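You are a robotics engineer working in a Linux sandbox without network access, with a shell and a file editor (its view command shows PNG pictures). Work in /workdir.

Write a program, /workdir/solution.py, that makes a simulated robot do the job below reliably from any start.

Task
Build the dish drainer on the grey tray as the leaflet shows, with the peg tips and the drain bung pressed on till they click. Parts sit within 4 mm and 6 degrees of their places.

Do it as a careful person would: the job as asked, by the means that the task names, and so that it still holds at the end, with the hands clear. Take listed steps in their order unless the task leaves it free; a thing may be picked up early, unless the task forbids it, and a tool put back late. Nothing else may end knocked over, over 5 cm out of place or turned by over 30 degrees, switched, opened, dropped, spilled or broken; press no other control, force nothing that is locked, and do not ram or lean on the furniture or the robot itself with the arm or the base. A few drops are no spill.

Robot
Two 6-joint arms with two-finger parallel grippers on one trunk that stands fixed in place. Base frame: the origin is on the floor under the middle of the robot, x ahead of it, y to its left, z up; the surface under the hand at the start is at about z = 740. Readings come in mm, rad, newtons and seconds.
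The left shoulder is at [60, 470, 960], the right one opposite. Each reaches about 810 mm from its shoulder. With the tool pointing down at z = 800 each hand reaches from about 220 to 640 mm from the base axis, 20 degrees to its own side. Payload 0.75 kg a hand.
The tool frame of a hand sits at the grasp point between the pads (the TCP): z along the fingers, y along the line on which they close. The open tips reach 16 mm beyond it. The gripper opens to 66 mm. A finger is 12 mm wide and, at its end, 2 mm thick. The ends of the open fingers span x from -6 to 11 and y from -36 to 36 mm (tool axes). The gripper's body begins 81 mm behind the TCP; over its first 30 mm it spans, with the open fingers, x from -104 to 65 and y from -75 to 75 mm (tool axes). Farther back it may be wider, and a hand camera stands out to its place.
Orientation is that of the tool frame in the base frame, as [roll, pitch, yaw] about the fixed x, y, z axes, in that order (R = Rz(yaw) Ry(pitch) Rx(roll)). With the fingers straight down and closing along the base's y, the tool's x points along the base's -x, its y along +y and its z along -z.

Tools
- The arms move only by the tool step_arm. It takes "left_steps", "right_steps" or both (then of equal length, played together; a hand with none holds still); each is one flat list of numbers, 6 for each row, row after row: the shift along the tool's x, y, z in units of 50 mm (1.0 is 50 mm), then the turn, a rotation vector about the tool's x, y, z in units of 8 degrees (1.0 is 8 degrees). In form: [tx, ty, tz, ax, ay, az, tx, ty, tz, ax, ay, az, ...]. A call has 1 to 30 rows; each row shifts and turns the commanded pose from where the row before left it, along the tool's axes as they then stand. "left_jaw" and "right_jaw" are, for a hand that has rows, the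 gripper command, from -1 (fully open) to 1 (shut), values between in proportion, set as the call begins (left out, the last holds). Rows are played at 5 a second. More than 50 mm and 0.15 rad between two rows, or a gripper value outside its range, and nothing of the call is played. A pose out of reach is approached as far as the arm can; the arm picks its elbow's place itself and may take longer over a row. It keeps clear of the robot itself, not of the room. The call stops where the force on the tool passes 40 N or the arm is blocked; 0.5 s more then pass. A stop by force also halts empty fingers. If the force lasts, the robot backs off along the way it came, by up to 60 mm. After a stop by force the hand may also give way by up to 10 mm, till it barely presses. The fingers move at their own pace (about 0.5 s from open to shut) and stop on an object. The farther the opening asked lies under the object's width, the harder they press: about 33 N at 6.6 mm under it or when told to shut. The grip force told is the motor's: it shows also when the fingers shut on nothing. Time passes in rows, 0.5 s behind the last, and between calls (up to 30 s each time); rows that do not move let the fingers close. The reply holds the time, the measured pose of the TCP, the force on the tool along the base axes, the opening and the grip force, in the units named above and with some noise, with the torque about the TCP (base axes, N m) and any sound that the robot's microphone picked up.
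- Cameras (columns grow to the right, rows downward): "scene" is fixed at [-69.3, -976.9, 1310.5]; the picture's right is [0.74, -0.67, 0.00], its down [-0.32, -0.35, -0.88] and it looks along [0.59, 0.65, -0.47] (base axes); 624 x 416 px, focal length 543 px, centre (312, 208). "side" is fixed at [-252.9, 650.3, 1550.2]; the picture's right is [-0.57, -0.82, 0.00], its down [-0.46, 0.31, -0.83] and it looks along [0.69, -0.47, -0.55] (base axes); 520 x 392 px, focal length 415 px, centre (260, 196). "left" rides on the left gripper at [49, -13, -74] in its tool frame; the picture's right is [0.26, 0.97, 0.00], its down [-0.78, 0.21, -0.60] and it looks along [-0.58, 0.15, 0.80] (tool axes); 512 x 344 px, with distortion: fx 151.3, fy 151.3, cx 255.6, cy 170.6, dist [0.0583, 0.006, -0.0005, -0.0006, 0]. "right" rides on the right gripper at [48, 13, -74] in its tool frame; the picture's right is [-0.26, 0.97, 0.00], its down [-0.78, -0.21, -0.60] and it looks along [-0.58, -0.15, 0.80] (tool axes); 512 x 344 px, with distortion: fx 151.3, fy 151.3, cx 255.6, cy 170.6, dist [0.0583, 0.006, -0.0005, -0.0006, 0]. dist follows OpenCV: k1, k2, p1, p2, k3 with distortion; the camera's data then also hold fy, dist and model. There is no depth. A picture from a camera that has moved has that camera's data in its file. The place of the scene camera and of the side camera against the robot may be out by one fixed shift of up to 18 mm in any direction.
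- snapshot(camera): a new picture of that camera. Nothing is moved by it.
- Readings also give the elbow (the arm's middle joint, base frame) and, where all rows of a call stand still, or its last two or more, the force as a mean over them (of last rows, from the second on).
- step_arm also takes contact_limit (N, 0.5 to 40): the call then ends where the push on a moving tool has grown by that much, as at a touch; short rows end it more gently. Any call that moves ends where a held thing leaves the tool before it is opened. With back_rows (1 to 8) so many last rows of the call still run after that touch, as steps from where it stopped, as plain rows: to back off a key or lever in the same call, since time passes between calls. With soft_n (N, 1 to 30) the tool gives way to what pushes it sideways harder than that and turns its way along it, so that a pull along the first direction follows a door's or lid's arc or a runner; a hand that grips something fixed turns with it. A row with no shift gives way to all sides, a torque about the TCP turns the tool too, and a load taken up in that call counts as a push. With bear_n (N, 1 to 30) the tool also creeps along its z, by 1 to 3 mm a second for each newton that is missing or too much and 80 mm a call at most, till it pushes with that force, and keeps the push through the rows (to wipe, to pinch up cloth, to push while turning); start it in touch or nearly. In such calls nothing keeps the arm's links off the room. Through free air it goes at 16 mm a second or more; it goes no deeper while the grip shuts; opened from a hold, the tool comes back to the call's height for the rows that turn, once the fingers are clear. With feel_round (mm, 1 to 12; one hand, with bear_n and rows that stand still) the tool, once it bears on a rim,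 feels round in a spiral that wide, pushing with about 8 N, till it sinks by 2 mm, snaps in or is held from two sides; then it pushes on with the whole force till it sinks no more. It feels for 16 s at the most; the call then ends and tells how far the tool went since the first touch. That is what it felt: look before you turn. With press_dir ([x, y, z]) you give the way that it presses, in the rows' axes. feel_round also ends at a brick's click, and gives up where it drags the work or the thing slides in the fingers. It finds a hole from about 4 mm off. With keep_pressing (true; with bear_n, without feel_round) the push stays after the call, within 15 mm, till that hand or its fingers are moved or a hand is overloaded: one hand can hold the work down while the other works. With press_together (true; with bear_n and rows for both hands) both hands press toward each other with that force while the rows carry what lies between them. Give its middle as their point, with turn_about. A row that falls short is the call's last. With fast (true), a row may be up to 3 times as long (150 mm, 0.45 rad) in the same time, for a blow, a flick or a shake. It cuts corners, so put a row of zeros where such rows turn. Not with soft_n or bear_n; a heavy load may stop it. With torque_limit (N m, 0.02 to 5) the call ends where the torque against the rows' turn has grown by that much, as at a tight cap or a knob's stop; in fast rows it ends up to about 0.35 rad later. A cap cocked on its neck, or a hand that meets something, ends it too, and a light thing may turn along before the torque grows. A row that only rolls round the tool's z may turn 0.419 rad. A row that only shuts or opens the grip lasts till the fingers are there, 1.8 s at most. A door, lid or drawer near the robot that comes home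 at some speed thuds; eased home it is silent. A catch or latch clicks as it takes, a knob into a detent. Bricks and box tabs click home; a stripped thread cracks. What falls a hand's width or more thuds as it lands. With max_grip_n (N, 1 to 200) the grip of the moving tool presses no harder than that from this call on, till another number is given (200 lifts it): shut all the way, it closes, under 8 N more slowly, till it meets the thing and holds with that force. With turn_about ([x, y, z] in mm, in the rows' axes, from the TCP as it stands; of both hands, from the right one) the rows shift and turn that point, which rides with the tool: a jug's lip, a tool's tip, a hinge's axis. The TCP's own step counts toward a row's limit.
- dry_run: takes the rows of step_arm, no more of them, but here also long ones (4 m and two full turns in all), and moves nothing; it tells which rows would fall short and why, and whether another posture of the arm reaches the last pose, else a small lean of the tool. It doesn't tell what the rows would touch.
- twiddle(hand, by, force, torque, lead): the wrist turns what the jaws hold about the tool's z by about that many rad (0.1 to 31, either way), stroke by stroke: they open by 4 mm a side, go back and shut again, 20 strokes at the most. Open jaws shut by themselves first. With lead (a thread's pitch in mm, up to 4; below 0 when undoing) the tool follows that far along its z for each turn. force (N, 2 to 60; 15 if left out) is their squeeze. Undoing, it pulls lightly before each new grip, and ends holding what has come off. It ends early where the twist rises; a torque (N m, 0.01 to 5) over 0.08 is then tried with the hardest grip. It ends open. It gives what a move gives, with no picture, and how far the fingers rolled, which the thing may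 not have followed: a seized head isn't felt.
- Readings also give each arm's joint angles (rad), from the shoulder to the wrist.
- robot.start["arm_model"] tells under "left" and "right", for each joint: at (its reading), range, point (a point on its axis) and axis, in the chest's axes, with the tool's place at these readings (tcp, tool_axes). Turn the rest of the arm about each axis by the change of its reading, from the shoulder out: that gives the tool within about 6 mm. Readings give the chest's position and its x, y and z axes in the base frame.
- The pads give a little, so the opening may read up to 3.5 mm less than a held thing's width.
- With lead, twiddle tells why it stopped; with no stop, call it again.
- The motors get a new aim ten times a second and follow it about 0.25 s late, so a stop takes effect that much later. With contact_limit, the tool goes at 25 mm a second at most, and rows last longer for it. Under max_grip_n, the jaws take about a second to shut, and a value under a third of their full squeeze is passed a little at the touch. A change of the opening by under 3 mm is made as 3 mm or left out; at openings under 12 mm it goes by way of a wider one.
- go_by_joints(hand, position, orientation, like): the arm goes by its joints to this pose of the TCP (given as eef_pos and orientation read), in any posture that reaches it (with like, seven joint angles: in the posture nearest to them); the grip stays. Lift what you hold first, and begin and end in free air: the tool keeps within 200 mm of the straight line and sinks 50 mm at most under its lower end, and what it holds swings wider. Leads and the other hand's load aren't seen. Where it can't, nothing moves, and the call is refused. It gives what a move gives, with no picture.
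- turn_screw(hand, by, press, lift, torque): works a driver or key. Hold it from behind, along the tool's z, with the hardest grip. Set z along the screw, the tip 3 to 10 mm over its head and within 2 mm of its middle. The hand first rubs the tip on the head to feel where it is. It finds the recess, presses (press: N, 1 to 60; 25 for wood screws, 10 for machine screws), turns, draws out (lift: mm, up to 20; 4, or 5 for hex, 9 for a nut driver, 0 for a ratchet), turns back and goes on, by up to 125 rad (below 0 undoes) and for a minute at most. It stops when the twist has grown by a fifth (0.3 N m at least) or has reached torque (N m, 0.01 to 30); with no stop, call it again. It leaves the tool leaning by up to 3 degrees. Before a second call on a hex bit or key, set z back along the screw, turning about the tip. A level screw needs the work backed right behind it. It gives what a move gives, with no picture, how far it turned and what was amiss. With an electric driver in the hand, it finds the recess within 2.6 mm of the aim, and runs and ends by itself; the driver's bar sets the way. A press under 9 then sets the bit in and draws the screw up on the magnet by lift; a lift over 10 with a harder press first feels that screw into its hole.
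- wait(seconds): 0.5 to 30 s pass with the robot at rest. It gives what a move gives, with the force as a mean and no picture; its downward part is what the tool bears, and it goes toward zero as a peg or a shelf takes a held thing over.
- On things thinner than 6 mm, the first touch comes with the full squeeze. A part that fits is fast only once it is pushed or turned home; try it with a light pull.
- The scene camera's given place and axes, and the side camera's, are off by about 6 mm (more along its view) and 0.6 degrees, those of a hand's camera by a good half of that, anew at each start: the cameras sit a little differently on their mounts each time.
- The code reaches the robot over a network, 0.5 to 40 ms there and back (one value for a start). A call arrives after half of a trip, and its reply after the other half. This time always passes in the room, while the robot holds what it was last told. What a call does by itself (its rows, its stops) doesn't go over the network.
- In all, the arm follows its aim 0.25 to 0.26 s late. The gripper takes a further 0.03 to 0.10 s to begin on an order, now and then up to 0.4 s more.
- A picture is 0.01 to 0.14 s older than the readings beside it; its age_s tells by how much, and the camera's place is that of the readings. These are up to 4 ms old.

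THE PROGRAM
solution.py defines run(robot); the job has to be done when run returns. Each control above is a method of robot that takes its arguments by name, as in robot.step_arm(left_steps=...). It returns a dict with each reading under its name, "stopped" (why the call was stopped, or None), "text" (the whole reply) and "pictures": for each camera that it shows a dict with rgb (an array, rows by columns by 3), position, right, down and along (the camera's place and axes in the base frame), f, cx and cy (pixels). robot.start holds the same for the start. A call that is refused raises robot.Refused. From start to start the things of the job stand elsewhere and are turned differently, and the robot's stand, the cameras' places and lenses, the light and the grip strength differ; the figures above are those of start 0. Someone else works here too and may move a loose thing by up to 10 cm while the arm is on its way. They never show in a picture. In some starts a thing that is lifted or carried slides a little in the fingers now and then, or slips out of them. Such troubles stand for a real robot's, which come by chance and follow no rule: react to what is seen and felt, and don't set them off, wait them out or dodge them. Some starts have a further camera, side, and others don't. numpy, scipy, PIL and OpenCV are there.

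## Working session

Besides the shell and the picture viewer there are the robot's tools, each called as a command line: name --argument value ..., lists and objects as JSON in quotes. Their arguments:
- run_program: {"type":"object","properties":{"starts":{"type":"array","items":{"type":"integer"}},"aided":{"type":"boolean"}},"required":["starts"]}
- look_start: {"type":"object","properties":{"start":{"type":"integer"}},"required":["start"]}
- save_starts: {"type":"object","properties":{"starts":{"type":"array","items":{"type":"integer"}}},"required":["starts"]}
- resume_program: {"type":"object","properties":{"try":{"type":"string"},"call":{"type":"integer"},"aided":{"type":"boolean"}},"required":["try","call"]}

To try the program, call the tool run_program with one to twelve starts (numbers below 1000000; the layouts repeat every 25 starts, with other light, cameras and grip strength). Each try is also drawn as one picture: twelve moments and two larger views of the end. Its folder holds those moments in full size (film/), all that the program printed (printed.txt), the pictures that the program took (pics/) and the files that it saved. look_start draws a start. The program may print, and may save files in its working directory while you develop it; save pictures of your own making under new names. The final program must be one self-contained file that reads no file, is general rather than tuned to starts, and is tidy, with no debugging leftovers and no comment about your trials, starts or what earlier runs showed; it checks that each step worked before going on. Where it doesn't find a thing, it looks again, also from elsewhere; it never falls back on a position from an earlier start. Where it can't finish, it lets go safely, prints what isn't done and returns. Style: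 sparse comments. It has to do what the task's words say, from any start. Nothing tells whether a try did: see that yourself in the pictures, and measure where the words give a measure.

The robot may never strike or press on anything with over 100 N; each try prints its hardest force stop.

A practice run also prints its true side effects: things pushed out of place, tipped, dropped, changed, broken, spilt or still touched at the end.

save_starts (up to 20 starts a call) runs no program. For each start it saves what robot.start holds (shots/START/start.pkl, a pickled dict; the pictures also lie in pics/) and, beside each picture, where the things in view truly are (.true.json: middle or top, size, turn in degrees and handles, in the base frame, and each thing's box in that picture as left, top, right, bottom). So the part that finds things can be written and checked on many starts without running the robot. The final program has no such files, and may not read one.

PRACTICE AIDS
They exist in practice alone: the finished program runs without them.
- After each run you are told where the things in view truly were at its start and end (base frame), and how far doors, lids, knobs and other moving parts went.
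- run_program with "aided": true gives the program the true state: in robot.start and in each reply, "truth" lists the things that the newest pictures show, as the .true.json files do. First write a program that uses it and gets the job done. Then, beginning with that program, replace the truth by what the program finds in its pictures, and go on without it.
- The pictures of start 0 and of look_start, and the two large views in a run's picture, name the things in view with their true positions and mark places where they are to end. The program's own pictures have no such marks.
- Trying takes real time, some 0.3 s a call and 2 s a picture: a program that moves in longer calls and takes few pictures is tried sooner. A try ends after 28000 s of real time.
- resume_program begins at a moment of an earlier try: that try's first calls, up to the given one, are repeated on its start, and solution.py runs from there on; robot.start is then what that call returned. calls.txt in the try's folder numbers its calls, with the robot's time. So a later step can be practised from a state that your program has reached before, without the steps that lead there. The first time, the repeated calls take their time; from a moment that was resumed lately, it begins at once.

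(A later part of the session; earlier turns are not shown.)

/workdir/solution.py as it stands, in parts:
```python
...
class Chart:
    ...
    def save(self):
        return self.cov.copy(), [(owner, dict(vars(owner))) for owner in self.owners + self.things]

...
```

run_program --starts '[224,225,226,227,228,229,230,231,232,233,234,235]'

```text
start 224: the program ran to its end; ended at 1286 s after 838 calls; force stops 0; side effects: none; picture: runs/023_start224/film.png
truly, at the start (base frame, mm): drainer tray middle [463.0, -260.0, 761.0], turned -90.0 degrees; hoop rail middle [462.0, -465.0, 761.0], turned 0.0 degrees; hoop rail middle [277.0, -604.0, 751.0], turned -89.0 degrees; peg rail middle [462.0, -579.0, 762.0], turned 0.0 degrees; plate hoop middle [550.0, 134.0, 800.0], turned -90.0 degrees; plate hoop middle [550.0, 100.0, 800.0], turned -90.0 degrees; plate hoop middle [550.0, 66.0, 800.0], turned -90.0 degrees; plate hoop middle [549.0, 32.0, 800.0], turned -90.0 degrees; plate hoop middle [549.0, -2.0, 800.0], turned -90.0 degrees; plate hoop middle [549.0, -36.0, 800.0], turned -90.0 degrees; glass peg middle [424.0, 115.0, 813.0], turned -90.0 degrees; glass peg middle [423.0, 50.0, 813.0], turned -90.0 degrees; glass peg middle [423.0, -15.0, 813.0], turned -90.0 degrees; cutlery cup middle [582.0, -670.0, 786.0], turned 7.0 degrees; lift out strainer middle [370.0, -656.0, 795.0], turned 133.0 degrees; peg tip middle [334.0, -12.0, 759.0], turned 81.0 degrees
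truly, at the end (base frame, mm): drainer tray middle [458.0, -258.0, 761.0], turned -89.0 degrees; hoop rail middle [381.0, -223.0, 766.0], turned 91.0 degrees; hoop rail middle [477.0, -221.0, 766.0], turned 91.0 degrees; peg rail middle [538.0, -257.0, 767.0], turned -89.0 degrees; plate hoop middle [430.0, -307.0, 801.0], turned 91.0 degrees; plate hoop middle [430.0, -273.0, 801.0], turned 91.0 degrees; plate hoop middle [429.0, -239.0, 801.0], turned 91.0 degrees; plate hoop middle [429.0, -203.0, 801.0], turned -89.0 degrees; plate hoop middle [428.0, -171.0, 801.0], turned -89.0 degrees; plate hoop middle [428.0, -137.0, 801.0], turned -89.0 degrees; glass peg middle [540.0, -342.0, 814.0], turned -46.0 degrees; glass peg middle [538.0, -257.0, 814.0], turned -74.0 degrees; glass peg middle [537.0, -172.0, 814.0], turned -89.0 degrees; cutlery cup middle [402.0, -376.0, 791.0], turned -23.0 degrees; lift out strainer middle [402.0, -375.0, 804.0], turned 178.0 degrees; peg tip middle [538.0, -257.0, 870.0], turned 67.0 degrees
The drainer is built.

start 225: the program ran to its end; ended at 1609 s after 1153 calls; force stops 0; side effects: none; picture: runs/023_start225/film.png
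truly, at the start (base frame, mm): drainer tray middle [470.0, -260.0, 761.0], turned -90.0 degrees; hoop rail middle [470.0, -465.0, 761.0], turned 0.0 degrees; hoop rail middle [470.0, -521.0, 761.0], turned 0.0 degrees; peg rail middle [470.0, -579.0, 762.0], turned 0.0 degrees; plate hoop middle [556.0, 135.0, 800.0], turned -90.0 degrees; plate hoop middle [556.0, 101.0, 800.0], turned -90.0 degrees; plate hoop middle [556.0, 67.0, 800.0], turned -90.0 degrees; plate hoop middle [556.0, 33.0, 800.0], turned -90.0 degrees; plate hoop middle [556.0, -1.0, 800.0], turned -90.0 degrees; plate hoop middle [556.0, -35.0, 800.0], turned -90.0 degrees; glass peg middle [430.0, 115.0, 813.0], turned -90.0 degrees; glass peg middle [430.0, 50.0, 813.0], turned -90.0 degrees; glass peg middle [430.0, -15.0, 813.0], turned -90.0 degrees; cutlery cup middle [625.0, -664.0, 786.0], turned 60.0 degrees; lift out strainer middle [482.0, -671.0, 795.0], turned 29.0 degrees; peg tip middle [384.0, -56.0, 759.0], turned -99.0 degrees
truly, at the end (base frame, mm): drainer tray middle [472.0, -258.0, 761.0], turned -89.0 degrees; hoop rail middle [395.0, -222.0, 766.0], turned 91.0 degrees; hoop rail middle [491.0, -221.0, 766.0], turned 91.0 degrees; peg rail middle [552.0, -257.0, 767.0], turned 91.0 degrees; plate hoop middle [443.0, -307.0, 801.0], turned 91.0 degrees; plate hoop middle [443.0, -272.0, 801.0], turned 91.0 degrees; plate hoop middle [442.0, -238.0, 801.0], turned 91.0 degrees; plate hoop middle [442.0, -205.0, 801.0], turned -89.0 degrees; plate hoop middle [442.0, -173.0, 801.0], turned -89.0 degrees; plate hoop middle [442.0, -137.0, 801.0], turned -89.0 degrees; glass peg middle [553.0, -341.0, 814.0], turned -60.0 degrees; glass peg middle [552.0, -257.0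, 814.0], turned -75.0 degrees; glass peg middle [551.0, -172.0, 814.0], turned -103.0 degrees; cutlery cup middle [414.0, -375.0, 791.0], turned 31.0 degrees; lift out strainer middle [414.0, -374.0, 804.0], turned 75.0 degrees; peg tip middle [551.0, -172.0, 870.0], turned -45.0 degrees
The drainer is built.

start 226: the program ran to its end; ended at 1772 s after 1176 calls; force stops 0; side effects: none; picture: runs/023_start226/film.png
truly, at the start (base frame, mm): drainer tray middle [476.0, -207.0, 761.0], turned -10.0 degrees; hoop rail middle [474.0, -382.0, 761.0], turned 2.0 degrees; hoop rail middle [476.0, -438.0, 761.0], turned 2.0 degrees; peg rail middle [478.0, -496.0, 762.0], turned 2.0 degrees; plate hoop middle [536.0, 221.0, 800.0], turned -88.0 degrees; plate hoop middle [538.0, 187.0, 800.0], turned -88.0 degrees; plate hoop middle [539.0, 153.0, 800.0], turned -88.0 degrees; plate hoop middle [540.0, 119.0, 800.0], turned -88.0 degrees; plate hoop middle [542.0, 85.0, 800.0], turned -88.0 degrees; plate hoop middle [543.0, 51.0, 800.0], turned -88.0 degrees; glass peg middle [411.0, 196.0, 813.0], turned -88.0 degrees; glass peg middle [414.0, 131.0, 813.0], turned -88.0 degrees; glass peg middle [416.0, 66.0, 813.0], turned -88.0 degrees; cutlery cup middle [642.0, -564.0, 786.0], turned 158.0 degrees; lift out strainer middle [326.0, -565.0, 795.0], turned -159.0 degrees; peg tip middle [345.0, 232.0, 759.0], turned -129.0 degrees
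truly, at the end (base frame, mm): drainer tray middle [472.0, -207.0, 761.0], turned -11.0 degrees; hoop rail middle [423.0, -276.0, 766.0], turned -11.0 degrees; hoop rail middle [440.0, -181.0, 766.0], turned -11.0 degrees; peg rail middle [487.0, -129.0, 767.0], turned -10.0 degrees; plate hoop middle [348.0, -212.0, 801.0], turned -10.0 degrees; plate hoop middle [381.0, -220.0, 801.0], turned -10.0 degrees; plate hoop middle [412.0, -226.0, 801.0], turned -10.0 degrees; plate hoop middle [448.0, -232.0, 801.0], turned -10.0 degrees; plate hoop middle [484.0, -238.0, 801.0], turned 170.0 degrees; plate hoop middle [515.0, -244.0, 801.0], turned 170.0 degrees; glass peg middle [403.0, -114.0, 814.0], turned -158.0 degrees; glass peg middle [487.0, -129.0, 814.0], turned -146.0 degrees; glass peg middle [571.0, -145.0, 814.0], turned -144.0 degrees; cutlery cup middle [577.0, -285.0, 791.0], turned -167.0 degrees; lift out strainer middle [578.0, -284.0, 804.0], turned 117.0 degrees; peg tip middle [403.0, -114.0, 870.0], turned 64.0 degrees
The drainer is built.

start 227: the program ran to its end; ended at 1274 s after 840 calls; force stops 0; side effects: none; picture: runs/023_start227/film.png
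truly, at the start (base frame, mm): drainer tray middle [462.0, -255.0, 761.0], turned -92.0 degrees; hoop rail middle [456.0, -460.0, 761.0], turned -2.0 degrees; hoop rail middle [415.0, -519.0, 761.0], turned -4.0 degrees; peg rail middle [452.0, -574.0, 762.0], turned -2.0 degrees; plate hoop middle [559.0, 137.0, 800.0], turned -92.0 degrees; plate hoop middle [558.0, 103.0, 800.0], turned -92.0 degrees; plate hoop middle [557.0, 69.0, 800.0], turned -92.0 degrees; plate hoop middle [556.0, 35.0, 800.0], turned -92.0 degrees; plate hoop middle [555.0, 1.0, 800.0], turned -92.0 degrees; plate hoop middle [554.0, -33.0, 800.0], turned -92.0 degrees; glass peg middle [433.0, 121.0, 813.0], turned -92.0 degrees; glass peg middle [431.0, 56.0, 813.0], turned -92.0 degrees; glass peg middle [429.0, -9.0, 813.0], turned -92.0 degrees; cutlery cup middle [566.0, -656.0, 786.0], turned -65.0 degrees; lift out strainer middle [474.0, -654.0, 795.0], turned 42.0 degrees; peg tip middle [313.0, 44.0, 759.0], turned -59.0 degrees
truly, at the end (base frame, mm): drainer tray middle [459.0, -254.0, 761.0], turned -92.0 degrees; hoop rail middle [384.0, -215.0, 766.0], turned 88.0 degrees; hoop rail middle [480.0, -218.0, 766.0], turned 88.0 degrees; peg rail middle [538.0, -257.0, 767.0], turned 88.0 degrees; plate hoop middle [428.0, -302.0, 801.0], turned -92.0 degrees; plate hoop middle [430.0, -268.0, 801.0], turned 88.0 degrees; plate hoop middle [431.0, -234.0, 801.0], turned 88.0 degrees; plate hoop middle [432.0, -199.0, 801.0], turned -92.0 degrees; plate hoop middle [433.0, -168.0, 801.0], turned -92.0 degrees; plate hoop middle [435.0, -131.0, 801.0], turned -92.0 degrees; glass peg middle [535.0, -342.0, 814.0], turned -61.0 degrees; glass peg middle [538.0, -256.0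, 814.0], turned -79.0 degrees; glass peg middle [542.0, -172.0, 814.0], turned -119.0 degrees; cutlery cup middle [397.0, -369.0, 791.0], turned -34.0 degrees; lift out strainer middle [397.0, -369.0, 804.0], turned 85.0 degrees; peg tip middle [535.0, -342.0, 870.0], turned -46.0 degrees
The drainer is built.

start 228: the program ran to its end; ended at 1243 s after 791 calls; force stops 0; side effects: none; picture: runs/023_start228/film.png
truly, at the start (base frame, mm): drainer tray middle [470.0, -260.0, 761.0], turned -90.0 degrees; hoop rail middle [470.0, -465.0, 761.0], turned 0.0 degrees; hoop rail middle [470.0, -521.0, 761.0], turned 0.0 degrees; peg rail middle [507.0, -582.0, 762.0], turned -8.0 degrees; plate hoop middle [556.0, 135.0, 800.0], turned -90.0 degrees; plate hoop middle [556.0, 101.0, 800.0], turned -90.0 degrees; plate hoop middle [556.0, 67.0, 800.0], turned -90.0 degrees; plate hoop middle [556.0, 33.0, 800.0], turned -90.0 degrees; plate hoop middle [556.0, -1.0, 800.0], turned -90.0 degrees; plate hoop middle [556.0, -35.0, 800.0], turned -90.0 degrees; glass peg middle [430.0, 115.0, 813.0], turned -90.0 degrees; glass peg middle [430.0, 50.0, 813.0], turned -90.0 degrees; glass peg middle [430.0, -15.0, 813.0], turned -90.0 degrees; cutlery cup middle [604.0, -665.0, 786.0], turned -123.0 degrees; lift out strainer middle [369.0, -673.0, 795.0], turned -138.0 degrees; peg tip middle [290.0, -125.0, 749.0], turned -84.0 degrees
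truly, at the end (base frame, mm): drainer tray middle [467.0, -258.0, 761.0], turned -90.0 degrees; hoop rail middle [391.0, -221.0, 766.0], turned 90.0 degrees; hoop rail middle [487.0, -221.0, 766.0], turned 90.0 degrees; peg rail middle [547.0, -258.0, 767.0], turned 90.0 degrees; plate hoop middle [438.0, -305.0, 801.0], turned 90.0 degrees; plate hoop middle [439.0, -272.0, 801.0], turned 89.0 degrees; plate hoop middle [439.0, -238.0, 801.0], turned 90.0 degrees; plate hoop middle [439.0, -204.0, 801.0], turned -90.0 degrees; plate hoop middle [440.0, -170.0, 801.0], turned -90.0 degrees; plate hoop middle [439.0, -133.0, 801.0], turned -90.0 degrees; glass peg middle [547.0, -343.0, 814.0], turned -63.0 degrees; glass peg middle [547.0, -258.0, 814.0], turned -76.0 degrees; glass peg middle [548.0, -173.0, 814.0], turned -94.0 degrees; cutlery cup middle [408.0, -374.0, 791.0], turned -34.0 degrees; lift out strainer middle [408.0, -373.0, 804.0], turned -94.0 degrees; peg tip middle [548.0, -173.0, 870.0], turned 135.0 degrees
The drainer is built.

start 229: the program ran to its end; ended at 1440 s after 906 calls; force stops 0; side effects: none; picture: runs/023_start229/film.png
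truly, at the start (base frame, mm): drainer tray middle [464.0, -211.0, 761.0], turned -90.0 degrees; hoop rail middle [463.0, -416.0, 761.0], turned 0.0 degrees; hoop rail middle [462.0, -472.0, 761.0], turned 0.0 degrees; peg rail middle [462.0, -530.0, 762.0], turned 0.0 degrees; plate hoop middle [554.0, 183.0, 800.0], turned -90.0 degrees; plate hoop middle [553.0, 149.0, 800.0], turned -90.0 degrees; plate hoop middle [553.0, 115.0, 800.0], turned -90.0 degrees; plate hoop middle [553.0, 81.0, 800.0], turned -90.0 degrees; plate hoop middle [553.0, 47.0, 800.0], turned -90.0 degrees; plate hoop middle [552.0, 13.0, 800.0], turned -90.0 degrees; glass peg middle [427.0, 164.0, 813.0], turned -90.0 degrees; glass peg middle [427.0, 99.0, 813.0], turned -90.0 degrees; glass peg middle [426.0, 34.0, 813.0], turned -90.0 degrees; cutlery cup middle [617.0, -625.0, 786.0], turned -20.0 degrees; lift out strainer middle [307.0, -351.0, 795.0], turned -18.0 degrees; peg tip middle [315.0, 198.0, 759.0], turned -172.0 degrees
truly, at the end (base frame, mm): drainer tray middle [454.0, -214.0, 761.0], turned -90.0 degrees; hoop rail middle [377.0, -177.0, 766.0], turned 90.0 degrees; hoop rail middle [473.0, -177.0, 766.0], turned 90.0 degrees; peg rail middle [533.0, -214.0, 767.0], turned 90.0 degrees; plate hoop middle [425.0, -263.0, 801.0], turned -90.0 degrees; plate hoop middle [425.0, -229.0, 801.0], turned 90.0 degrees; plate hoop middle [425.0, -194.0, 801.0], turned 90.0 degrees; plate hoop middle [425.0, -160.0, 801.0], turned 90.0 degrees; plate hoop middle [425.0, -129.0, 801.0], turned -90.0 degrees; plate hoop middle [426.0, -92.0, 801.0], turned -91.0 degrees; glass peg middle [532.0, -300.0, 814.0], turned 148.0 degrees; glass peg middle [533.0, -214.0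, 814.0], turned -75.0 degrees; glass peg middle [534.0, -129.0, 814.0], turned -77.0 degrees; cutlery cup middle [394.0, -332.0, 791.0], turned 69.0 degrees; lift out strainer middle [394.0, -331.0, 804.0], turned -18.0 degrees; peg tip middle [532.0, -300.0, 870.0], turned -135.0 degrees
The drainer is built.

start 230: the program ran to its end; ended at 1311 s after 896 calls; force stops 0; side effects: none; picture: runs/023_start230/film.png
truly, at the start (base frame, mm): drainer tray middle [470.0, -260.0, 761.0], turned -90.0 degrees; hoop rail middle [470.0, -465.0, 761.0], turned 0.0 degrees; hoop rail middle [470.0, -521.0, 761.0], turned 0.0 degrees; peg rail middle [470.0, -579.0, 762.0], turned 0.0 degrees; plate hoop middle [556.0, 135.0, 800.0], turned -90.0 degrees; plate hoop middle [556.0, 101.0, 800.0], turned -90.0 degrees; plate hoop middle [556.0, 67.0, 800.0], turned -90.0 degrees; plate hoop middle [556.0, 33.0, 800.0], turned -90.0 degrees; plate hoop middle [556.0, -1.0, 800.0], turned -90.0 degrees; plate hoop middle [556.0, -35.0, 800.0], turned -90.0 degrees; glass peg middle [430.0, 115.0, 813.0], turned -90.0 degrees; glass peg middle [430.0, 50.0, 813.0], turned -90.0 degrees; glass peg middle [430.0, -15.0, 813.0], turned -90.0 degrees; cutlery cup middle [451.0, -661.0, 786.0], turned -110.0 degrees; lift out strainer middle [341.0, -671.0, 795.0], turned -12.0 degrees; peg tip middle [340.0, 89.0, 759.0], turned 26.0 degrees
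truly, at the end (base frame, mm): drainer tray middle [463.0, -257.0, 761.0], turned -91.0 degrees; hoop rail middle [387.0, -221.0, 766.0], turned 89.0 degrees; hoop rail middle [483.0, -221.0, 766.0], turned 89.0 degrees; peg rail middle [542.0, -258.0, 767.0], turned 89.0 degrees; plate hoop middle [433.0, -306.0, 801.0], turned 90.0 degrees; plate hoop middle [434.0, -272.0, 801.0], turned 90.0 degrees; plate hoop middle [435.0, -238.0, 801.0], turned 89.0 degrees; plate hoop middle [435.0, -204.0, 801.0], turned -90.0 degrees; plate hoop middle [435.0, -170.0, 801.0], turned -90.0 degrees; plate hoop middle [436.0, -136.0, 801.0], turned -90.0 degrees; glass peg middle [541.0, -343.0, 814.0], turned -59.0 degrees; glass peg middle [543.0, -258.0, 814.0], turned -75.0 degrees; glass peg middle [544.0, -174.0, 814.0], turned -103.0 degrees; cutlery cup middle [403.0, -374.0, 791.0], turned -65.0 degrees; lift out strainer middle [403.0, -374.0, 804.0], turned 32.0 degrees; peg tip middle [543.0, -258.0, 870.0], turned -15.0 degrees
The drainer is built.

start 231: the program ran to its end; ended at 1420 s after 832 calls; force stops 0; side effects: none; picture: runs/023_start231/film.png
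truly, at the start (base frame, mm): drainer tray middle [432.0, -70.0, 761.0], turned -172.0 degrees; hoop rail middle [422.0, -319.0, 761.0], turned 1.0 degrees; hoop rail middle [424.0, -375.0, 761.0], turned 1.0 degrees; peg rail middle [425.0, -433.0, 762.0], turned 1.0 degrees; plate hoop middle [493.0, 283.0, 800.0], turned -89.0 degrees; plate hoop middle [494.0, 249.0, 800.0], turned -89.0 degrees; plate hoop middle [495.0, 215.0, 800.0], turned -89.0 degrees; plate hoop middle [495.0, 181.0, 800.0], turned -89.0 degrees; plate hoop middle [496.0, 147.0, 800.0], turned -89.0 degrees; plate hoop middle [497.0, 113.0, 800.0], turned -89.0 degrees; glass peg middle [367.0, 260.0, 813.0], turned -89.0 degrees; glass peg middle [369.0, 195.0, 813.0], turned -89.0 degrees; glass peg middle [371.0, 130.0, 813.0], turned -89.0 degrees; cutlery cup middle [527.0, -506.0, 786.0], turned -89.0 degrees; lift out strainer middle [279.0, -495.0, 795.0], turned 158.0 degrees; peg tip middle [267.0, 228.0, 759.0], turned -162.0 degrees
truly, at the end (base frame, mm): drainer tray middle [423.0, -68.0, 761.0], turned -173.0 degrees; hoop rail middle [462.0, -82.0, 766.0], turned -173.0 degrees; hoop rail middle [450.0, 13.0, 766.0], turned -173.0 degrees; peg rail middle [434.0, -147.0, 767.0], turned 7.0 degrees; plate hoop middle [369.0, -45.0, 801.0], turned -173.0 degrees; plate hoop middle [403.0, -42.0, 801.0], turned -173.0 degrees; plate hoop middle [440.0, -37.0, 801.0], turned -173.0 degrees; plate hoop middle [473.0, -33.0, 801.0], turned -173.0 degrees; plate hoop middle [506.0, -29.0, 801.0], turned -173.0 degrees; plate hoop middle [540.0, -24.0, 801.0], turned -173.0 degrees; glass peg middle [349.0, -158.0, 814.0], turned -9.0 degrees; glass peg middle [434.0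, -148.0, 814.0], turned 146.0 degrees; glass peg middle [518.0, -137.0, 814.0], turned -83.0 degrees; cutlery cup middle [299.0, -23.0, 791.0], turned -22.0 degrees; lift out strainer middle [298.0, -22.0, 804.0], turned 13.0 degrees; peg tip middle [434.0, -148.0, 870.0], turned -89.0 degrees
The drainer is built.

start 232: the program ran to its end; ended at 1240 s after 812 calls; force stops 0; side effects: none; picture: runs/023_start232/film.png
truly, at the start (base frame, mm): drainer tray middle [470.0, -260.0, 761.0], turned -90.0 degrees; hoop rail middle [516.0, -471.0, 761.0], turned 176.0 degrees; hoop rail middle [470.0, -521.0, 761.0], turned 0.0 degrees; peg rail middle [470.0, -579.0, 762.0], turned 0.0 degrees; plate hoop middle [556.0, 135.0, 800.0], turned -90.0 degrees; plate hoop middle [556.0, 101.0, 800.0], turned -90.0 degrees; plate hoop middle [556.0, 67.0, 800.0], turned -90.0 degrees; plate hoop middle [556.0, 33.0, 800.0], turned -90.0 degrees; plate hoop middle [556.0, -1.0, 800.0], turned -90.0 degrees; plate hoop middle [556.0, -35.0, 800.0], turned -90.0 degrees; glass peg middle [430.0, 115.0, 813.0], turned -90.0 degrees; glass peg middle [430.0, 50.0, 813.0], turned -90.0 degrees; glass peg middle [430.0, -15.0, 813.0], turned -90.0 degrees; cutlery cup middle [656.0, -667.0, 781.0], turned 138.0 degrees; lift out strainer middle [470.0, -655.0, 795.0], turned -90.0 degrees; peg tip middle [347.0, -72.0, 759.0], turned 89.0 degrees
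truly, at the end (base frame, mm): drainer tray middle [470.0, -258.0, 761.0], turned -90.0 degrees; hoop rail middle [393.0, -223.0, 766.0], turned -90.0 degrees; hoop rail middle [489.0, -222.0, 766.0], turned 90.0 degrees; peg rail middle [550.0, -258.0, 767.0], turned 90.0 degrees; plate hoop middle [442.0, -310.0, 801.0], turned 91.0 degrees; plate hoop middle [441.0, -273.0, 801.0], turned 91.0 degrees; plate hoop middle [441.0, -239.0, 801.0], turned 91.0 degrees; plate hoop middle [442.0, -206.0, 801.0], turned -89.0 degrees; plate hoop middle [441.0, -171.0, 801.0], turned -89.0 degrees; plate hoop middle [441.0, -138.0, 801.0], turned -89.0 degrees; glass peg middle [550.0, -343.0, 814.0], turned -73.0 degrees; glass peg middle [550.0, -258.0, 814.0], turned -77.0 degrees; glass peg middle [549.0, -173.0, 814.0], turned -103.0 degrees; cutlery cup middle [412.0, -375.0, 791.0], turned -87.0 degrees; lift out strainer middle [412.0, -374.0, 804.0], turned -44.0 degrees; peg tip middle [549.0, -173.0, 870.0], turned 119.0 degrees
The drainer is built.

start 233: the program ran to its end; ended at 1587 s after 1029 calls; force stops 0; side effects: none; picture: runs/023_start233/film.png
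truly, at the start (base frame, mm): drainer tray middle [470.0, -160.0, 761.0], turned -90.0 degrees; hoop rail middle [470.0, -365.0, 761.0], turned 0.0 degrees; hoop rail middle [470.0, -421.0, 761.0], turned 0.0 degrees; peg rail middle [470.0, -479.0, 762.0], turned 0.0 degrees; plate hoop middle [556.0, 235.0, 800.0], turned -90.0 degrees; plate hoop middle [556.0, 201.0, 800.0], turned -90.0 degrees; plate hoop middle [556.0, 167.0, 800.0], turned -90.0 degrees; plate hoop middle [556.0, 133.0, 800.0], turned -90.0 degrees; plate hoop middle [556.0, 99.0, 800.0], turned -90.0 degrees; plate hoop middle [556.0, 65.0, 800.0], turned -90.0 degrees; glass peg middle [430.0, 215.0, 813.0], turned -90.0 degrees; glass peg middle [430.0, 150.0, 813.0], turned -90.0 degrees; glass peg middle [430.0, 85.0, 813.0], turned -90.0 degrees; cutlery cup middle [657.0, -553.0, 781.0], turned -114.0 degrees; lift out strainer middle [470.0, -555.0, 795.0], turned -90.0 degrees; peg tip middle [380.0, 54.0, 759.0], turned -158.0 degrees
truly, at the end (base frame, mm): drainer tray middle [463.0, -163.0, 761.0], turned -89.0 degrees; hoop rail middle [387.0, -128.0, 766.0], turned 91.0 degrees; hoop rail middle [483.0, -126.0, 766.0], turned 91.0 degrees; peg rail middle [543.0, -162.0, 767.0], turned -89.0 degrees; plate hoop middle [436.0, -212.0, 801.0], turned -89.0 degrees; plate hoop middle [435.0, -178.0, 801.0], turned 91.0 degrees; plate hoop middle [435.0, -143.0, 801.0], turned 91.0 degrees; plate hoop middle [435.0, -109.0, 801.0], turned -89.0 degrees; plate hoop middle [435.0, -76.0, 801.0], turned -89.0 degrees; plate hoop middle [434.0, -42.0, 801.0], turned -89.0 degrees; glass peg middle [545.0, -246.0, 814.0], turned 123.0 degrees; glass peg middle [543.0, -162.0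, 814.0], turned -75.0 degrees; glass peg middle [541.0, -77.0, 814.0], turned -74.0 degrees; cutlery cup middle [406.0, -282.0, 791.0], turned -24.0 degrees; lift out strainer middle [405.0, -282.0, 804.0], turned -45.0 degrees; peg tip middle [541.0, -77.0, 870.0], turned -177.0 degrees
The drainer is built.

start 234: the program ran to its end; ended at 1631 s after 1092 calls; force stops 0; side effects: none; picture: runs/023_start234/film.png
truly, at the start (base frame, mm): drainer tray middle [463.0, -211.0, 761.0], turned -89.0 degrees; hoop rail middle [466.0, -416.0, 761.0], turned 1.0 degrees; hoop rail middle [467.0, -472.0, 761.0], turned 1.0 degrees; peg rail middle [468.0, -530.0, 762.0], turned 1.0 degrees; plate hoop middle [543.0, 185.0, 800.0], turned -89.0 degrees; plate hoop middle [544.0, 151.0, 800.0], turned -89.0 degrees; plate hoop middle [544.0, 117.0, 800.0], turned -89.0 degrees; plate hoop middle [545.0, 83.0, 800.0], turned -89.0 degrees; plate hoop middle [545.0, 49.0, 800.0], turned -89.0 degrees; plate hoop middle [546.0, 15.0, 800.0], turned -89.0 degrees; glass peg middle [418.0, 163.0, 813.0], turned -89.0 degrees; glass peg middle [419.0, 98.0, 813.0], turned -89.0 degrees; glass peg middle [420.0, 33.0, 813.0], turned -89.0 degrees; cutlery cup middle [569.0, -605.0, 786.0], turned -89.0 degrees; lift out strainer middle [498.0, -609.0, 795.0], turned -83.0 degrees; peg tip middle [299.0, 172.0, 759.0], turned 170.0 degrees
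truly, at the end (base frame, mm): drainer tray middle [453.0, -210.0, 761.0], turned -89.0 degrees; hoop rail middle [376.0, -174.0, 766.0], turned 91.0 degrees; hoop rail middle [472.0, -174.0, 766.0], turned 91.0 degrees; peg rail middle [532.0, -208.0, 767.0], turned 91.0 degrees; plate hoop middle [425.0, -259.0, 801.0], turned -90.0 degrees; plate hoop middle [425.0, -225.0, 801.0], turned 90.0 degrees; plate hoop middle [424.0, -191.0, 801.0], turned 90.0 degrees; plate hoop middle [424.0, -155.0, 801.0], turned 90.0 degrees; plate hoop middle [423.0, -121.0, 801.0], turned -90.0 degrees; plate hoop middle [423.0, -87.0, 801.0], turned -90.0 degrees; glass peg middle [534.0, -292.0, 814.0], turned 148.0 degrees; glass peg middle [532.0, -208.0, 814.0], turned -72.0 degrees; glass peg middle [531.0, -123.0, 814.0], turned -74.0 degrees; cutlery cup middle [396.0, -328.0, 791.0], turned -57.0 degrees; lift out strainer middle [395.0, -328.0, 804.0], turned -37.0 degrees; peg tip middle [534.0, -292.0, 870.0], turned -149.0 degrees
The drainer is built.

start 235: the program ran to its end; ended at 1229 s after 799 calls; force stops 0; side effects: none; picture: runs/023_start235/film.png
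truly, at the start (base frame, mm): drainer tray middle [477.0, -266.0, 761.0], turned -90.0 degrees; hoop rail middle [276.0, -279.0, 751.0], turned 87.0 degrees; hoop rail middle [504.0, -535.0, 761.0], turned 177.0 degrees; peg rail middle [478.0, -585.0, 762.0], turned 0.0 degrees; plate hoop middle [561.0, 129.0, 800.0], turned -90.0 degrees; plate hoop middle [561.0, 95.0, 800.0], turned -90.0 degrees; plate hoop middle [562.0, 61.0, 800.0], turned -90.0 degrees; plate hoop middle [562.0, 27.0, 800.0], turned -90.0 degrees; plate hoop middle [562.0, -7.0, 800.0], turned -90.0 degrees; plate hoop middle [562.0, -41.0, 800.0], turned -90.0 degrees; glass peg middle [435.0, 109.0, 813.0], turned -90.0 degrees; glass peg middle [436.0, 44.0, 813.0], turned -90.0 degrees; glass peg middle [436.0, -21.0, 813.0], turned -90.0 degrees; cutlery cup middle [640.0, -666.0, 786.0], turned -71.0 degrees; lift out strainer middle [410.0, -662.0, 795.0], turned -3.0 degrees; peg tip middle [317.0, -72.0, 759.0], turned 167.0 degrees
truly, at the end (base frame, mm): drainer tray middle [476.0, -265.0, 761.0], turned -89.0 degrees; hoop rail middle [399.0, -229.0, 766.0], turned -89.0 degrees; hoop rail middle [495.0, -228.0, 766.0], turned -89.0 degrees; peg rail middle [556.0, -265.0, 767.0], turned 90.0 degrees; plate hoop middle [448.0, -314.0, 801.0], turned 91.0 degrees; plate hoop middle [447.0, -277.0, 801.0], turned 91.0 degrees; plate hoop middle [447.0, -246.0, 801.0], turned 91.0 degrees; plate hoop middle [447.0, -209.0, 801.0], turned -89.0 degrees; plate hoop middle [447.0, -178.0, 801.0], turned -89.0 degrees; plate hoop middle [446.0, -141.0, 801.0], turned -89.0 degrees; glass peg middle [556.0, -350.0, 814.0], turned -59.0 degrees; glass peg middle [556.0, -264.0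, 814.0], turned -74.0 degrees; glass peg middle [555.0, -179.0, 814.0], turned -72.0 degrees; cutlery cup middle [420.0, -383.0, 791.0], turned 47.0 degrees; lift out strainer middle [420.0, -382.0, 804.0], turned 44.0 degrees; peg tip middle [555.0, -179.0, 870.0], turned 98.0 degrees
The drainer is built.
```

```bash
cd /workdir; ls runs | tail -15; ls runs/023_start224; head -5 runs/023_start224/calls.txt; for d in runs/023_start2*; do echo $d $(wc -l < $d/calls.txt) $(grep -ci 'snap\b' $d/calls.txt) $(grep -ci 'thud' $d/calls.txt) $(grep -ci 'slip\|left the' $d/calls.txt); cat $d/printed.txt | tail -5; done
```

```text
022_start218
022_start219
022_start223
023_start224
023_start225
023_start226
023_start227
023_start228
023_start229
023_start230
023_start231
023_start232
023_start233
023_start234
023_start235
calls.txt
film
film.png
pics
printed.txt
solution.py
1 0.1 s snapshot
2 0.1 s snapshot
3 0.9 s go_by_joints
4 1.6 s go_by_joints
5 1.6 s snapshot
runs/023_start224 835 0 0 0
The drainer is built.
runs/023_start225 1151 0 0 0
The drainer is built.
runs/023_start226 1176 0 0 0
The drainer is built.
runs/023_start227 838 0 0 0
The drainer is built.
runs/023_start228 791 0 0 0
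The drainer is built.
runs/023_start229 901 0 0 0
The drainer is built.
runs/023_start230 896 0 0 0
The drainer is built.
runs/023_start231 832 0 0 0
The drainer is built.
runs/023_start232 812 0 0 0
The drainer is built.
runs/023_start233 1029 0 0 0
The drainer is built.
runs/023_start234 1092 0 0 0
The drainer is built.
runs/023_start235 795 0 0 0
The drainer is built.
```

```bash
cd /workdir; cmp solution.py runs/023_start224/solution.py && echo same; for d in runs/023_start2*; do echo "== $d"; awk '{print $4}' $d/calls.txt | sort | uniq -c | tr '\n' ' '; echo; awk 'NF>4' $d/calls.txt | cut -d' ' -f4- | sort | uniq -c | sort -rn | head -5; done; ls runs/023_start224/film; ls runs/023_start224/pics | wc -l; ls runs/023_start224/pics | tail
```

```text
same
== runs/023_start224
    324 go_by_joints     227 snapshot     284 step_arm 
== runs/023_start225
    576 go_by_joints     271 snapshot     304 step_arm 
== runs/023_start226
    541 go_by_joints     300 snapshot     335 step_arm 
== runs/023_start227
    335 go_by_joints     227 snapshot     276 step_arm 
== runs/023_start228
    312 go_by_joints     216 snapshot     263 step_arm 
== runs/023_start229
    368 go_by_joints     241 snapshot     292 step_arm 
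== runs/023_start230
    393 go_by_joints     235 snapshot     268 step_arm 
== runs/023_start231
    321 go_by_joints     229 snapshot     282 step_arm 
== runs/023_start232
    324 go_by_joints     223 snapshot     265 step_arm 
== runs/023_start233
    446 go_by_joints     262 snapshot     321 step_arm 
== runs/023_start234
    509 go_by_joints     269 snapshot     314 step_arm 
== runs/023_start235
    305 go_by_joints     218 snapshot     272 step_arm 
00_0s.png
01_34s.png
02_91s.png
03_160s.png
04_237s.png
05_299s.png
06_431s.png
07_543s.png
08_751s.png
09_1044s.png
10_1158s.png
11_1286s.png
462
874_right.json
874_right.png
877_right.json
877_right.png
879_right.json
879_right.png
881_right.json
881_right.png
883_right.json
883_right.png
```

View /workdir/runs/023_start225/film.png

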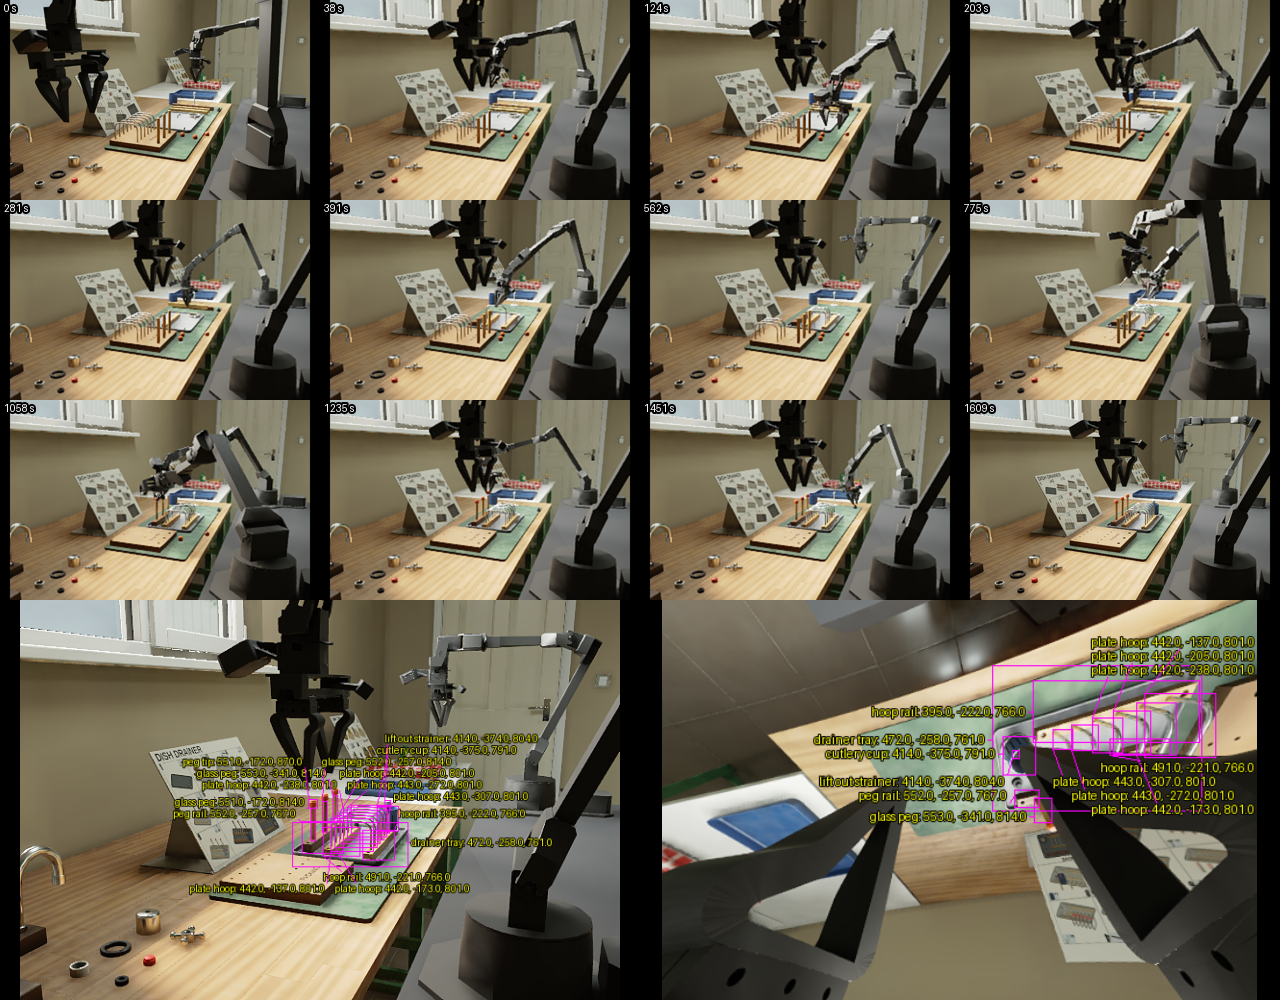

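```bash
cd /workdir; wc -l solution.py; grep -n "snap\b\|'snap\|\"snap\|click\|is built\|not done\|Not done\|isn't done" solution.py | head -50; grep -n "^def run" -A60 solution.py | head -120
```

```text
2634 solution.py
1317:        self.robot, self.arms, self.sockets, self.handled, self.clicks = robot, [], [], set(), 0
1332:        self.clicks += 'snap' in reply['text']
2161:        self.world, self.arm, self.thing, self.seat, self.travel, self.clicks = world, arm, arm.held, seat, travel, world.clicks
2291:        """Presses straight down, harder and harder, unless the thing only stands on the rim; tells if it clicked."""
2298:            if world.clicks > self.clicks or on_rim or heights[-1] < -4 or arm.force[2] > 33:
2302:        if world.clicks == self.clicks and not on_rim:
2305:            raise Setback(f'the {self.thing.kind} did not click')
2306:        return world.clicks > self.clicks
2314:        self.steps, self.missing, self.clicked, self.failures = [], set(), set(), collections.Counter()
2490:            self.clicked.add(thing)
2561:                if part.parent not in self.arms and self.sits(step, part) and (part in self.clicked or step.kind not in SNAPPING):
2581:            if step.part not in self.clicked and quality(shots) < 0.45 and sum(shot.shown for shot in shots) > 25:
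2634:    print('Not done: ' + ', '.join(pending) if pending else 'The drainer is built.')
2626:def run(robot):
2627-    builder = Builder(robot)
2628-    try:
2629-        builder.build()
2630-    except Exception as error:
2631-        print(f'Stopped: {error}')
2632-    builder.finish()
2633-    pending = [step.kind for step in builder.review()] if builder.steps else ['all steps']
2634-    print('Not done: ' + ', '.join(pending) if pending else 'The drainer is built.')
```

```bash
cd /workdir; for d in runs/023_start2*; do echo $d $(ls $d/pics/*.png | xargs -n1 basename | sort -n | tail -8 | tr '\n' ' '); done; python -c "
from PIL import Image
import glob
print(Image.open(sorted(glob.glob('runs/023_start224/film/*.png'))[-1]).size)"
```

```text
runs/023_start224 856_right.png 858_right.png 861_right.png 874_right.png 877_right.png 879_right.png 881_right.png 883_right.png
runs/023_start225 1167_right.png 1169_right.png 1172_right.png 1191_right.png 1194_right.png 1196_right.png 1198_right.png 1200_right.png
runs/023_start226 1202_right.png 1215_right.png 1218_right.png 1220_right.png 1222_right.png 1224_right.png 1226_right.png 1228_right.png
runs/023_start227 852_right.png 854_right.png 857_right.png 874_right.png 877_right.png 879_right.png 882_right.png 884_right.png
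runs/023_start228 807_right.png 809_right.png 812_right.png 825_right.png 829_right.png 831_right.png 833_right.png 835_right.png
runs/023_start229 923_right.png 925_right.png 928_right.png 943_right.png 946_right.png 948_right.png 950_right.png 952_right.png
runs/023_start230 915_right.png 917_right.png 920_right.png 933_right.png 936_right.png 938_right.png 940_right.png 942_right.png
runs/023_start231 843_right.png 863_right.png 866_right.png 868_right.png 870_right.png 872_right.png 874_right.png 876_right.png
runs/023_start232 826_right.png 828_right.png 831_right.png 844_right.png 847_right.png 849_right.png 851_right.png 854_right.png
runs/023_start233 1049_right.png 1051_right.png 1054_right.png 1068_right.png 1071_right.png 1073_right.png 1075_right.png 1077_right.png
runs/023_start234 1110_right.png 1129_right.png 1132_right.png 1134_right.png 1136_right.png 1138_right.png 1140_right.png 1142_right.png
runs/023_start235 812_right.png 814_right.png 817_right.png 832_right.png 835_right.png 837_right.png 839_right.png 841_right.png
(640, 400)
```

```bash
cd /workdir; sed -n 2285,2307p solution.py; sed -n 2478,2495p solution.py; sed -n 2550,2634p solution.py; python - <<'E'
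from PIL import Image, ImageDraw
import glob,os
for name,starts in (('a',range(224,228)),('b',range(228,232)),('c',range(232,236))):
    W=Image.new('RGB',(512*3,344*4))
    for r,s in enumerate(starts):
        fs=sorted(glob.glob(f'runs/023_start{s}/pics/*.png'),key=lambda f:int(os.path.basename(f).split('_')[0]))
        for c,f in enumerate([fs[-4],fs[-2],fs[-1]]):
            im=Image.open(f).convert('RGB'); ImageDraw.Draw(im).text((4,4),f'{s} {os.path.basename(f)}',fill=(255,255,0))
            W.paste(im,(512*c,344*r))
    W.save(f'/tmp/end_{name}.png')
E
```

```text
        world, thing, before = self.world, self.thing, quality([self.thing])
        world.look(self.arm, world.tray, thing)
        shift, turn = offset(self.seat() @ nearest_turn(thing, self.seat()) @ pose(thing.shape.middle), thing.T @ pose(thing.shape.middle))
        return not world.amiss(thing, max(0.55 * before, 0.55 * self.wiry)) and self.engaged() and norm(shift[:2]) < 3.5 and norm(turn) < 6 * DEG

    def press(self):
        """Presses straight down, harder and harder, unless the thing only stands on the rim; tells if it clicked."""
        world, arm, T, drift, heights = self.world, self.arm, self.tool(0), np.zeros(3), []
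        for force in range(6, 31, 4):
            arm.advance(pose(-drift) @ raised(T, arm.T[2, 3] - T[2, 3] - 1), arm.push_for(-EZ * force, self.thing.T[:3, 3]))
            drift += (arm.T - T)[:3, 3] * [0.6, 0.6, 0]
            heights.append(self.miss()[2])
            on_rim = heights[0] > 7.5 or force == 14 and heights[-1] > max(heights[0] - 0.7, 5)
            if world.clicks > self.clicks or on_rim or heights[-1] < -4 or arm.force[2] > 33:
                break
        arm.anchor(raised(T, self.miss()[2]))
        self.jostled()
        if world.clicks == self.clicks and not on_rim:
            world.glide(arm, self.tool(self.travel + 12), 5)
            self.thing.loosen(SLIDE)
            raise Setback(f'the {self.thing.kind} did not click')
        return world.clicks > self.clicks

                self.make_room(arm, spot)
                self.travel(arm, raised(T, 40))
                self.glide(arm, T, 6)
                self.release(arm)
                thing.lost = True
                return self.glide(arm, raised(arm.T, 40))
        raise Setback(f'no room to lay the {thing.kind} down')

    def fit_in(self, arm, thing, step):
        fitting = Fitting(self, arm, lambda: self.seat(step), step.travel, [under.part for under in step.on])
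        fitting.lower()
        if fitting.snaps:
            self.clicked.add(thing)
        short = fitting.miss()[2] > 3.5
        self.release(arm)
        self.pin(step, thing)
        self.tray.loosen([0.5, 0.5, 0, 0, 0, 0.003])
        self.glide(arm, arm.T @ BACK)
            if not self.locate(thing):
                self.missing.add(thing)
            if thing.lost or norm(middle(thing) - before) < 3:
                thing.level = max(0.85 * thing.level, 0.6)

    def review(self):
        """Notes which steps are done, and returns those that are not."""
        for step in self.steps:
            if step.part and (step.part.lost or step.part.parent in [self.mat, *self.arms]):
                step.part = None
            for part in self.free(step.kind) if not step.part and all(under.part for under in step.on) else ():
                if part.parent not in self.arms and self.sits(step, part) and (part in self.clicked or step.kind not in SNAPPING):
                    step.part = part
                    if part.parent is self.mat:
                        self.pin(step, part)
        return [step for step in self.steps if not step.part]

    def inspect(self):
        """Looks the drainer over once more; a part that does not show in its place is sought."""
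        results = {step.part: [] for step in self.steps}

        def look():
            self.look(self.right, self.tray)
            for part in results:
                results[part].append(copy.copy(part))

        point = middle(self.tray) + EZ * 60
        bearing = np.arctan2(*(point - self.right.links.shoulder)[1::-1]) / DEG
        self.tour(self.right, [hand_pose(point, bearing + turn, 22, bearing + turn) @ pose((-28, 0, -150)) for turn in (-40, 0, 40)], look)
        for step in self.steps:
            shots = results[step.part]
            if step.part not in self.clicked and quality(shots) < 0.45 and sum(shot.shown for shot in shots) > 25:
                self.recheck(step, step.part)

    def build(self):
        """Does the steps in their order, each till it is done or has failed too often."""
        self.survey()
        self.recover()
        self.steps, inspected, shaken = self.list_steps(), False, False
        self.sockets += [(step.kind, self.tray, step.seat) for step in self.steps if step.kind in SLENDER]
        for _ in range(TRIES * len(self.steps)):
            try:
                for arm in self.arms if shaken else ():
                    arm.setbacks += 1
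                    self.back_off(arm)
                shaken = False
                self.recover()
                pending = self.review()
                if pending and pending[0].tries < TRIES:
                    self.whim, inspected = min(pending[0].tries, 3), False
                    if not pending[0].tries:
                        self.worn.clear()
                    if pending[0].tries % 4 == 2:
                        self.missing.clear()
                    pending[0].tries += 1
                    if self.tray.lost:
                        self.missing.discard(self.tray)
                    else:
                        self.attempt(pending[0])
                elif pending or inspected:
                    break
                else:
                    self.inspect()
                    inspected = True
            except (Setback, ValueError, self.robot.Refused):
                shaken = True

    def finish(self):
        """Frees the hands and takes them away."""
        for arm in self.arms:
            for action in (self.back_off, self.unload, self.unload, self.park, self.back_off, self.park):
                if arm.held or action != self.unload:
                    with contextlib.suppress(Setback, self.robot.Refused):
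                        action(arm)


def run(robot):
    builder = Builder(robot)
    try:
        builder.build()
    except Exception as error:
        print(f'Stopped: {error}')
    builder.finish()
    pending = [step.kind for step in builder.review()] if builder.steps else ['all steps']
    print('Not done: ' + ', '.join(pending) if pending else 'The drainer is built.')
```

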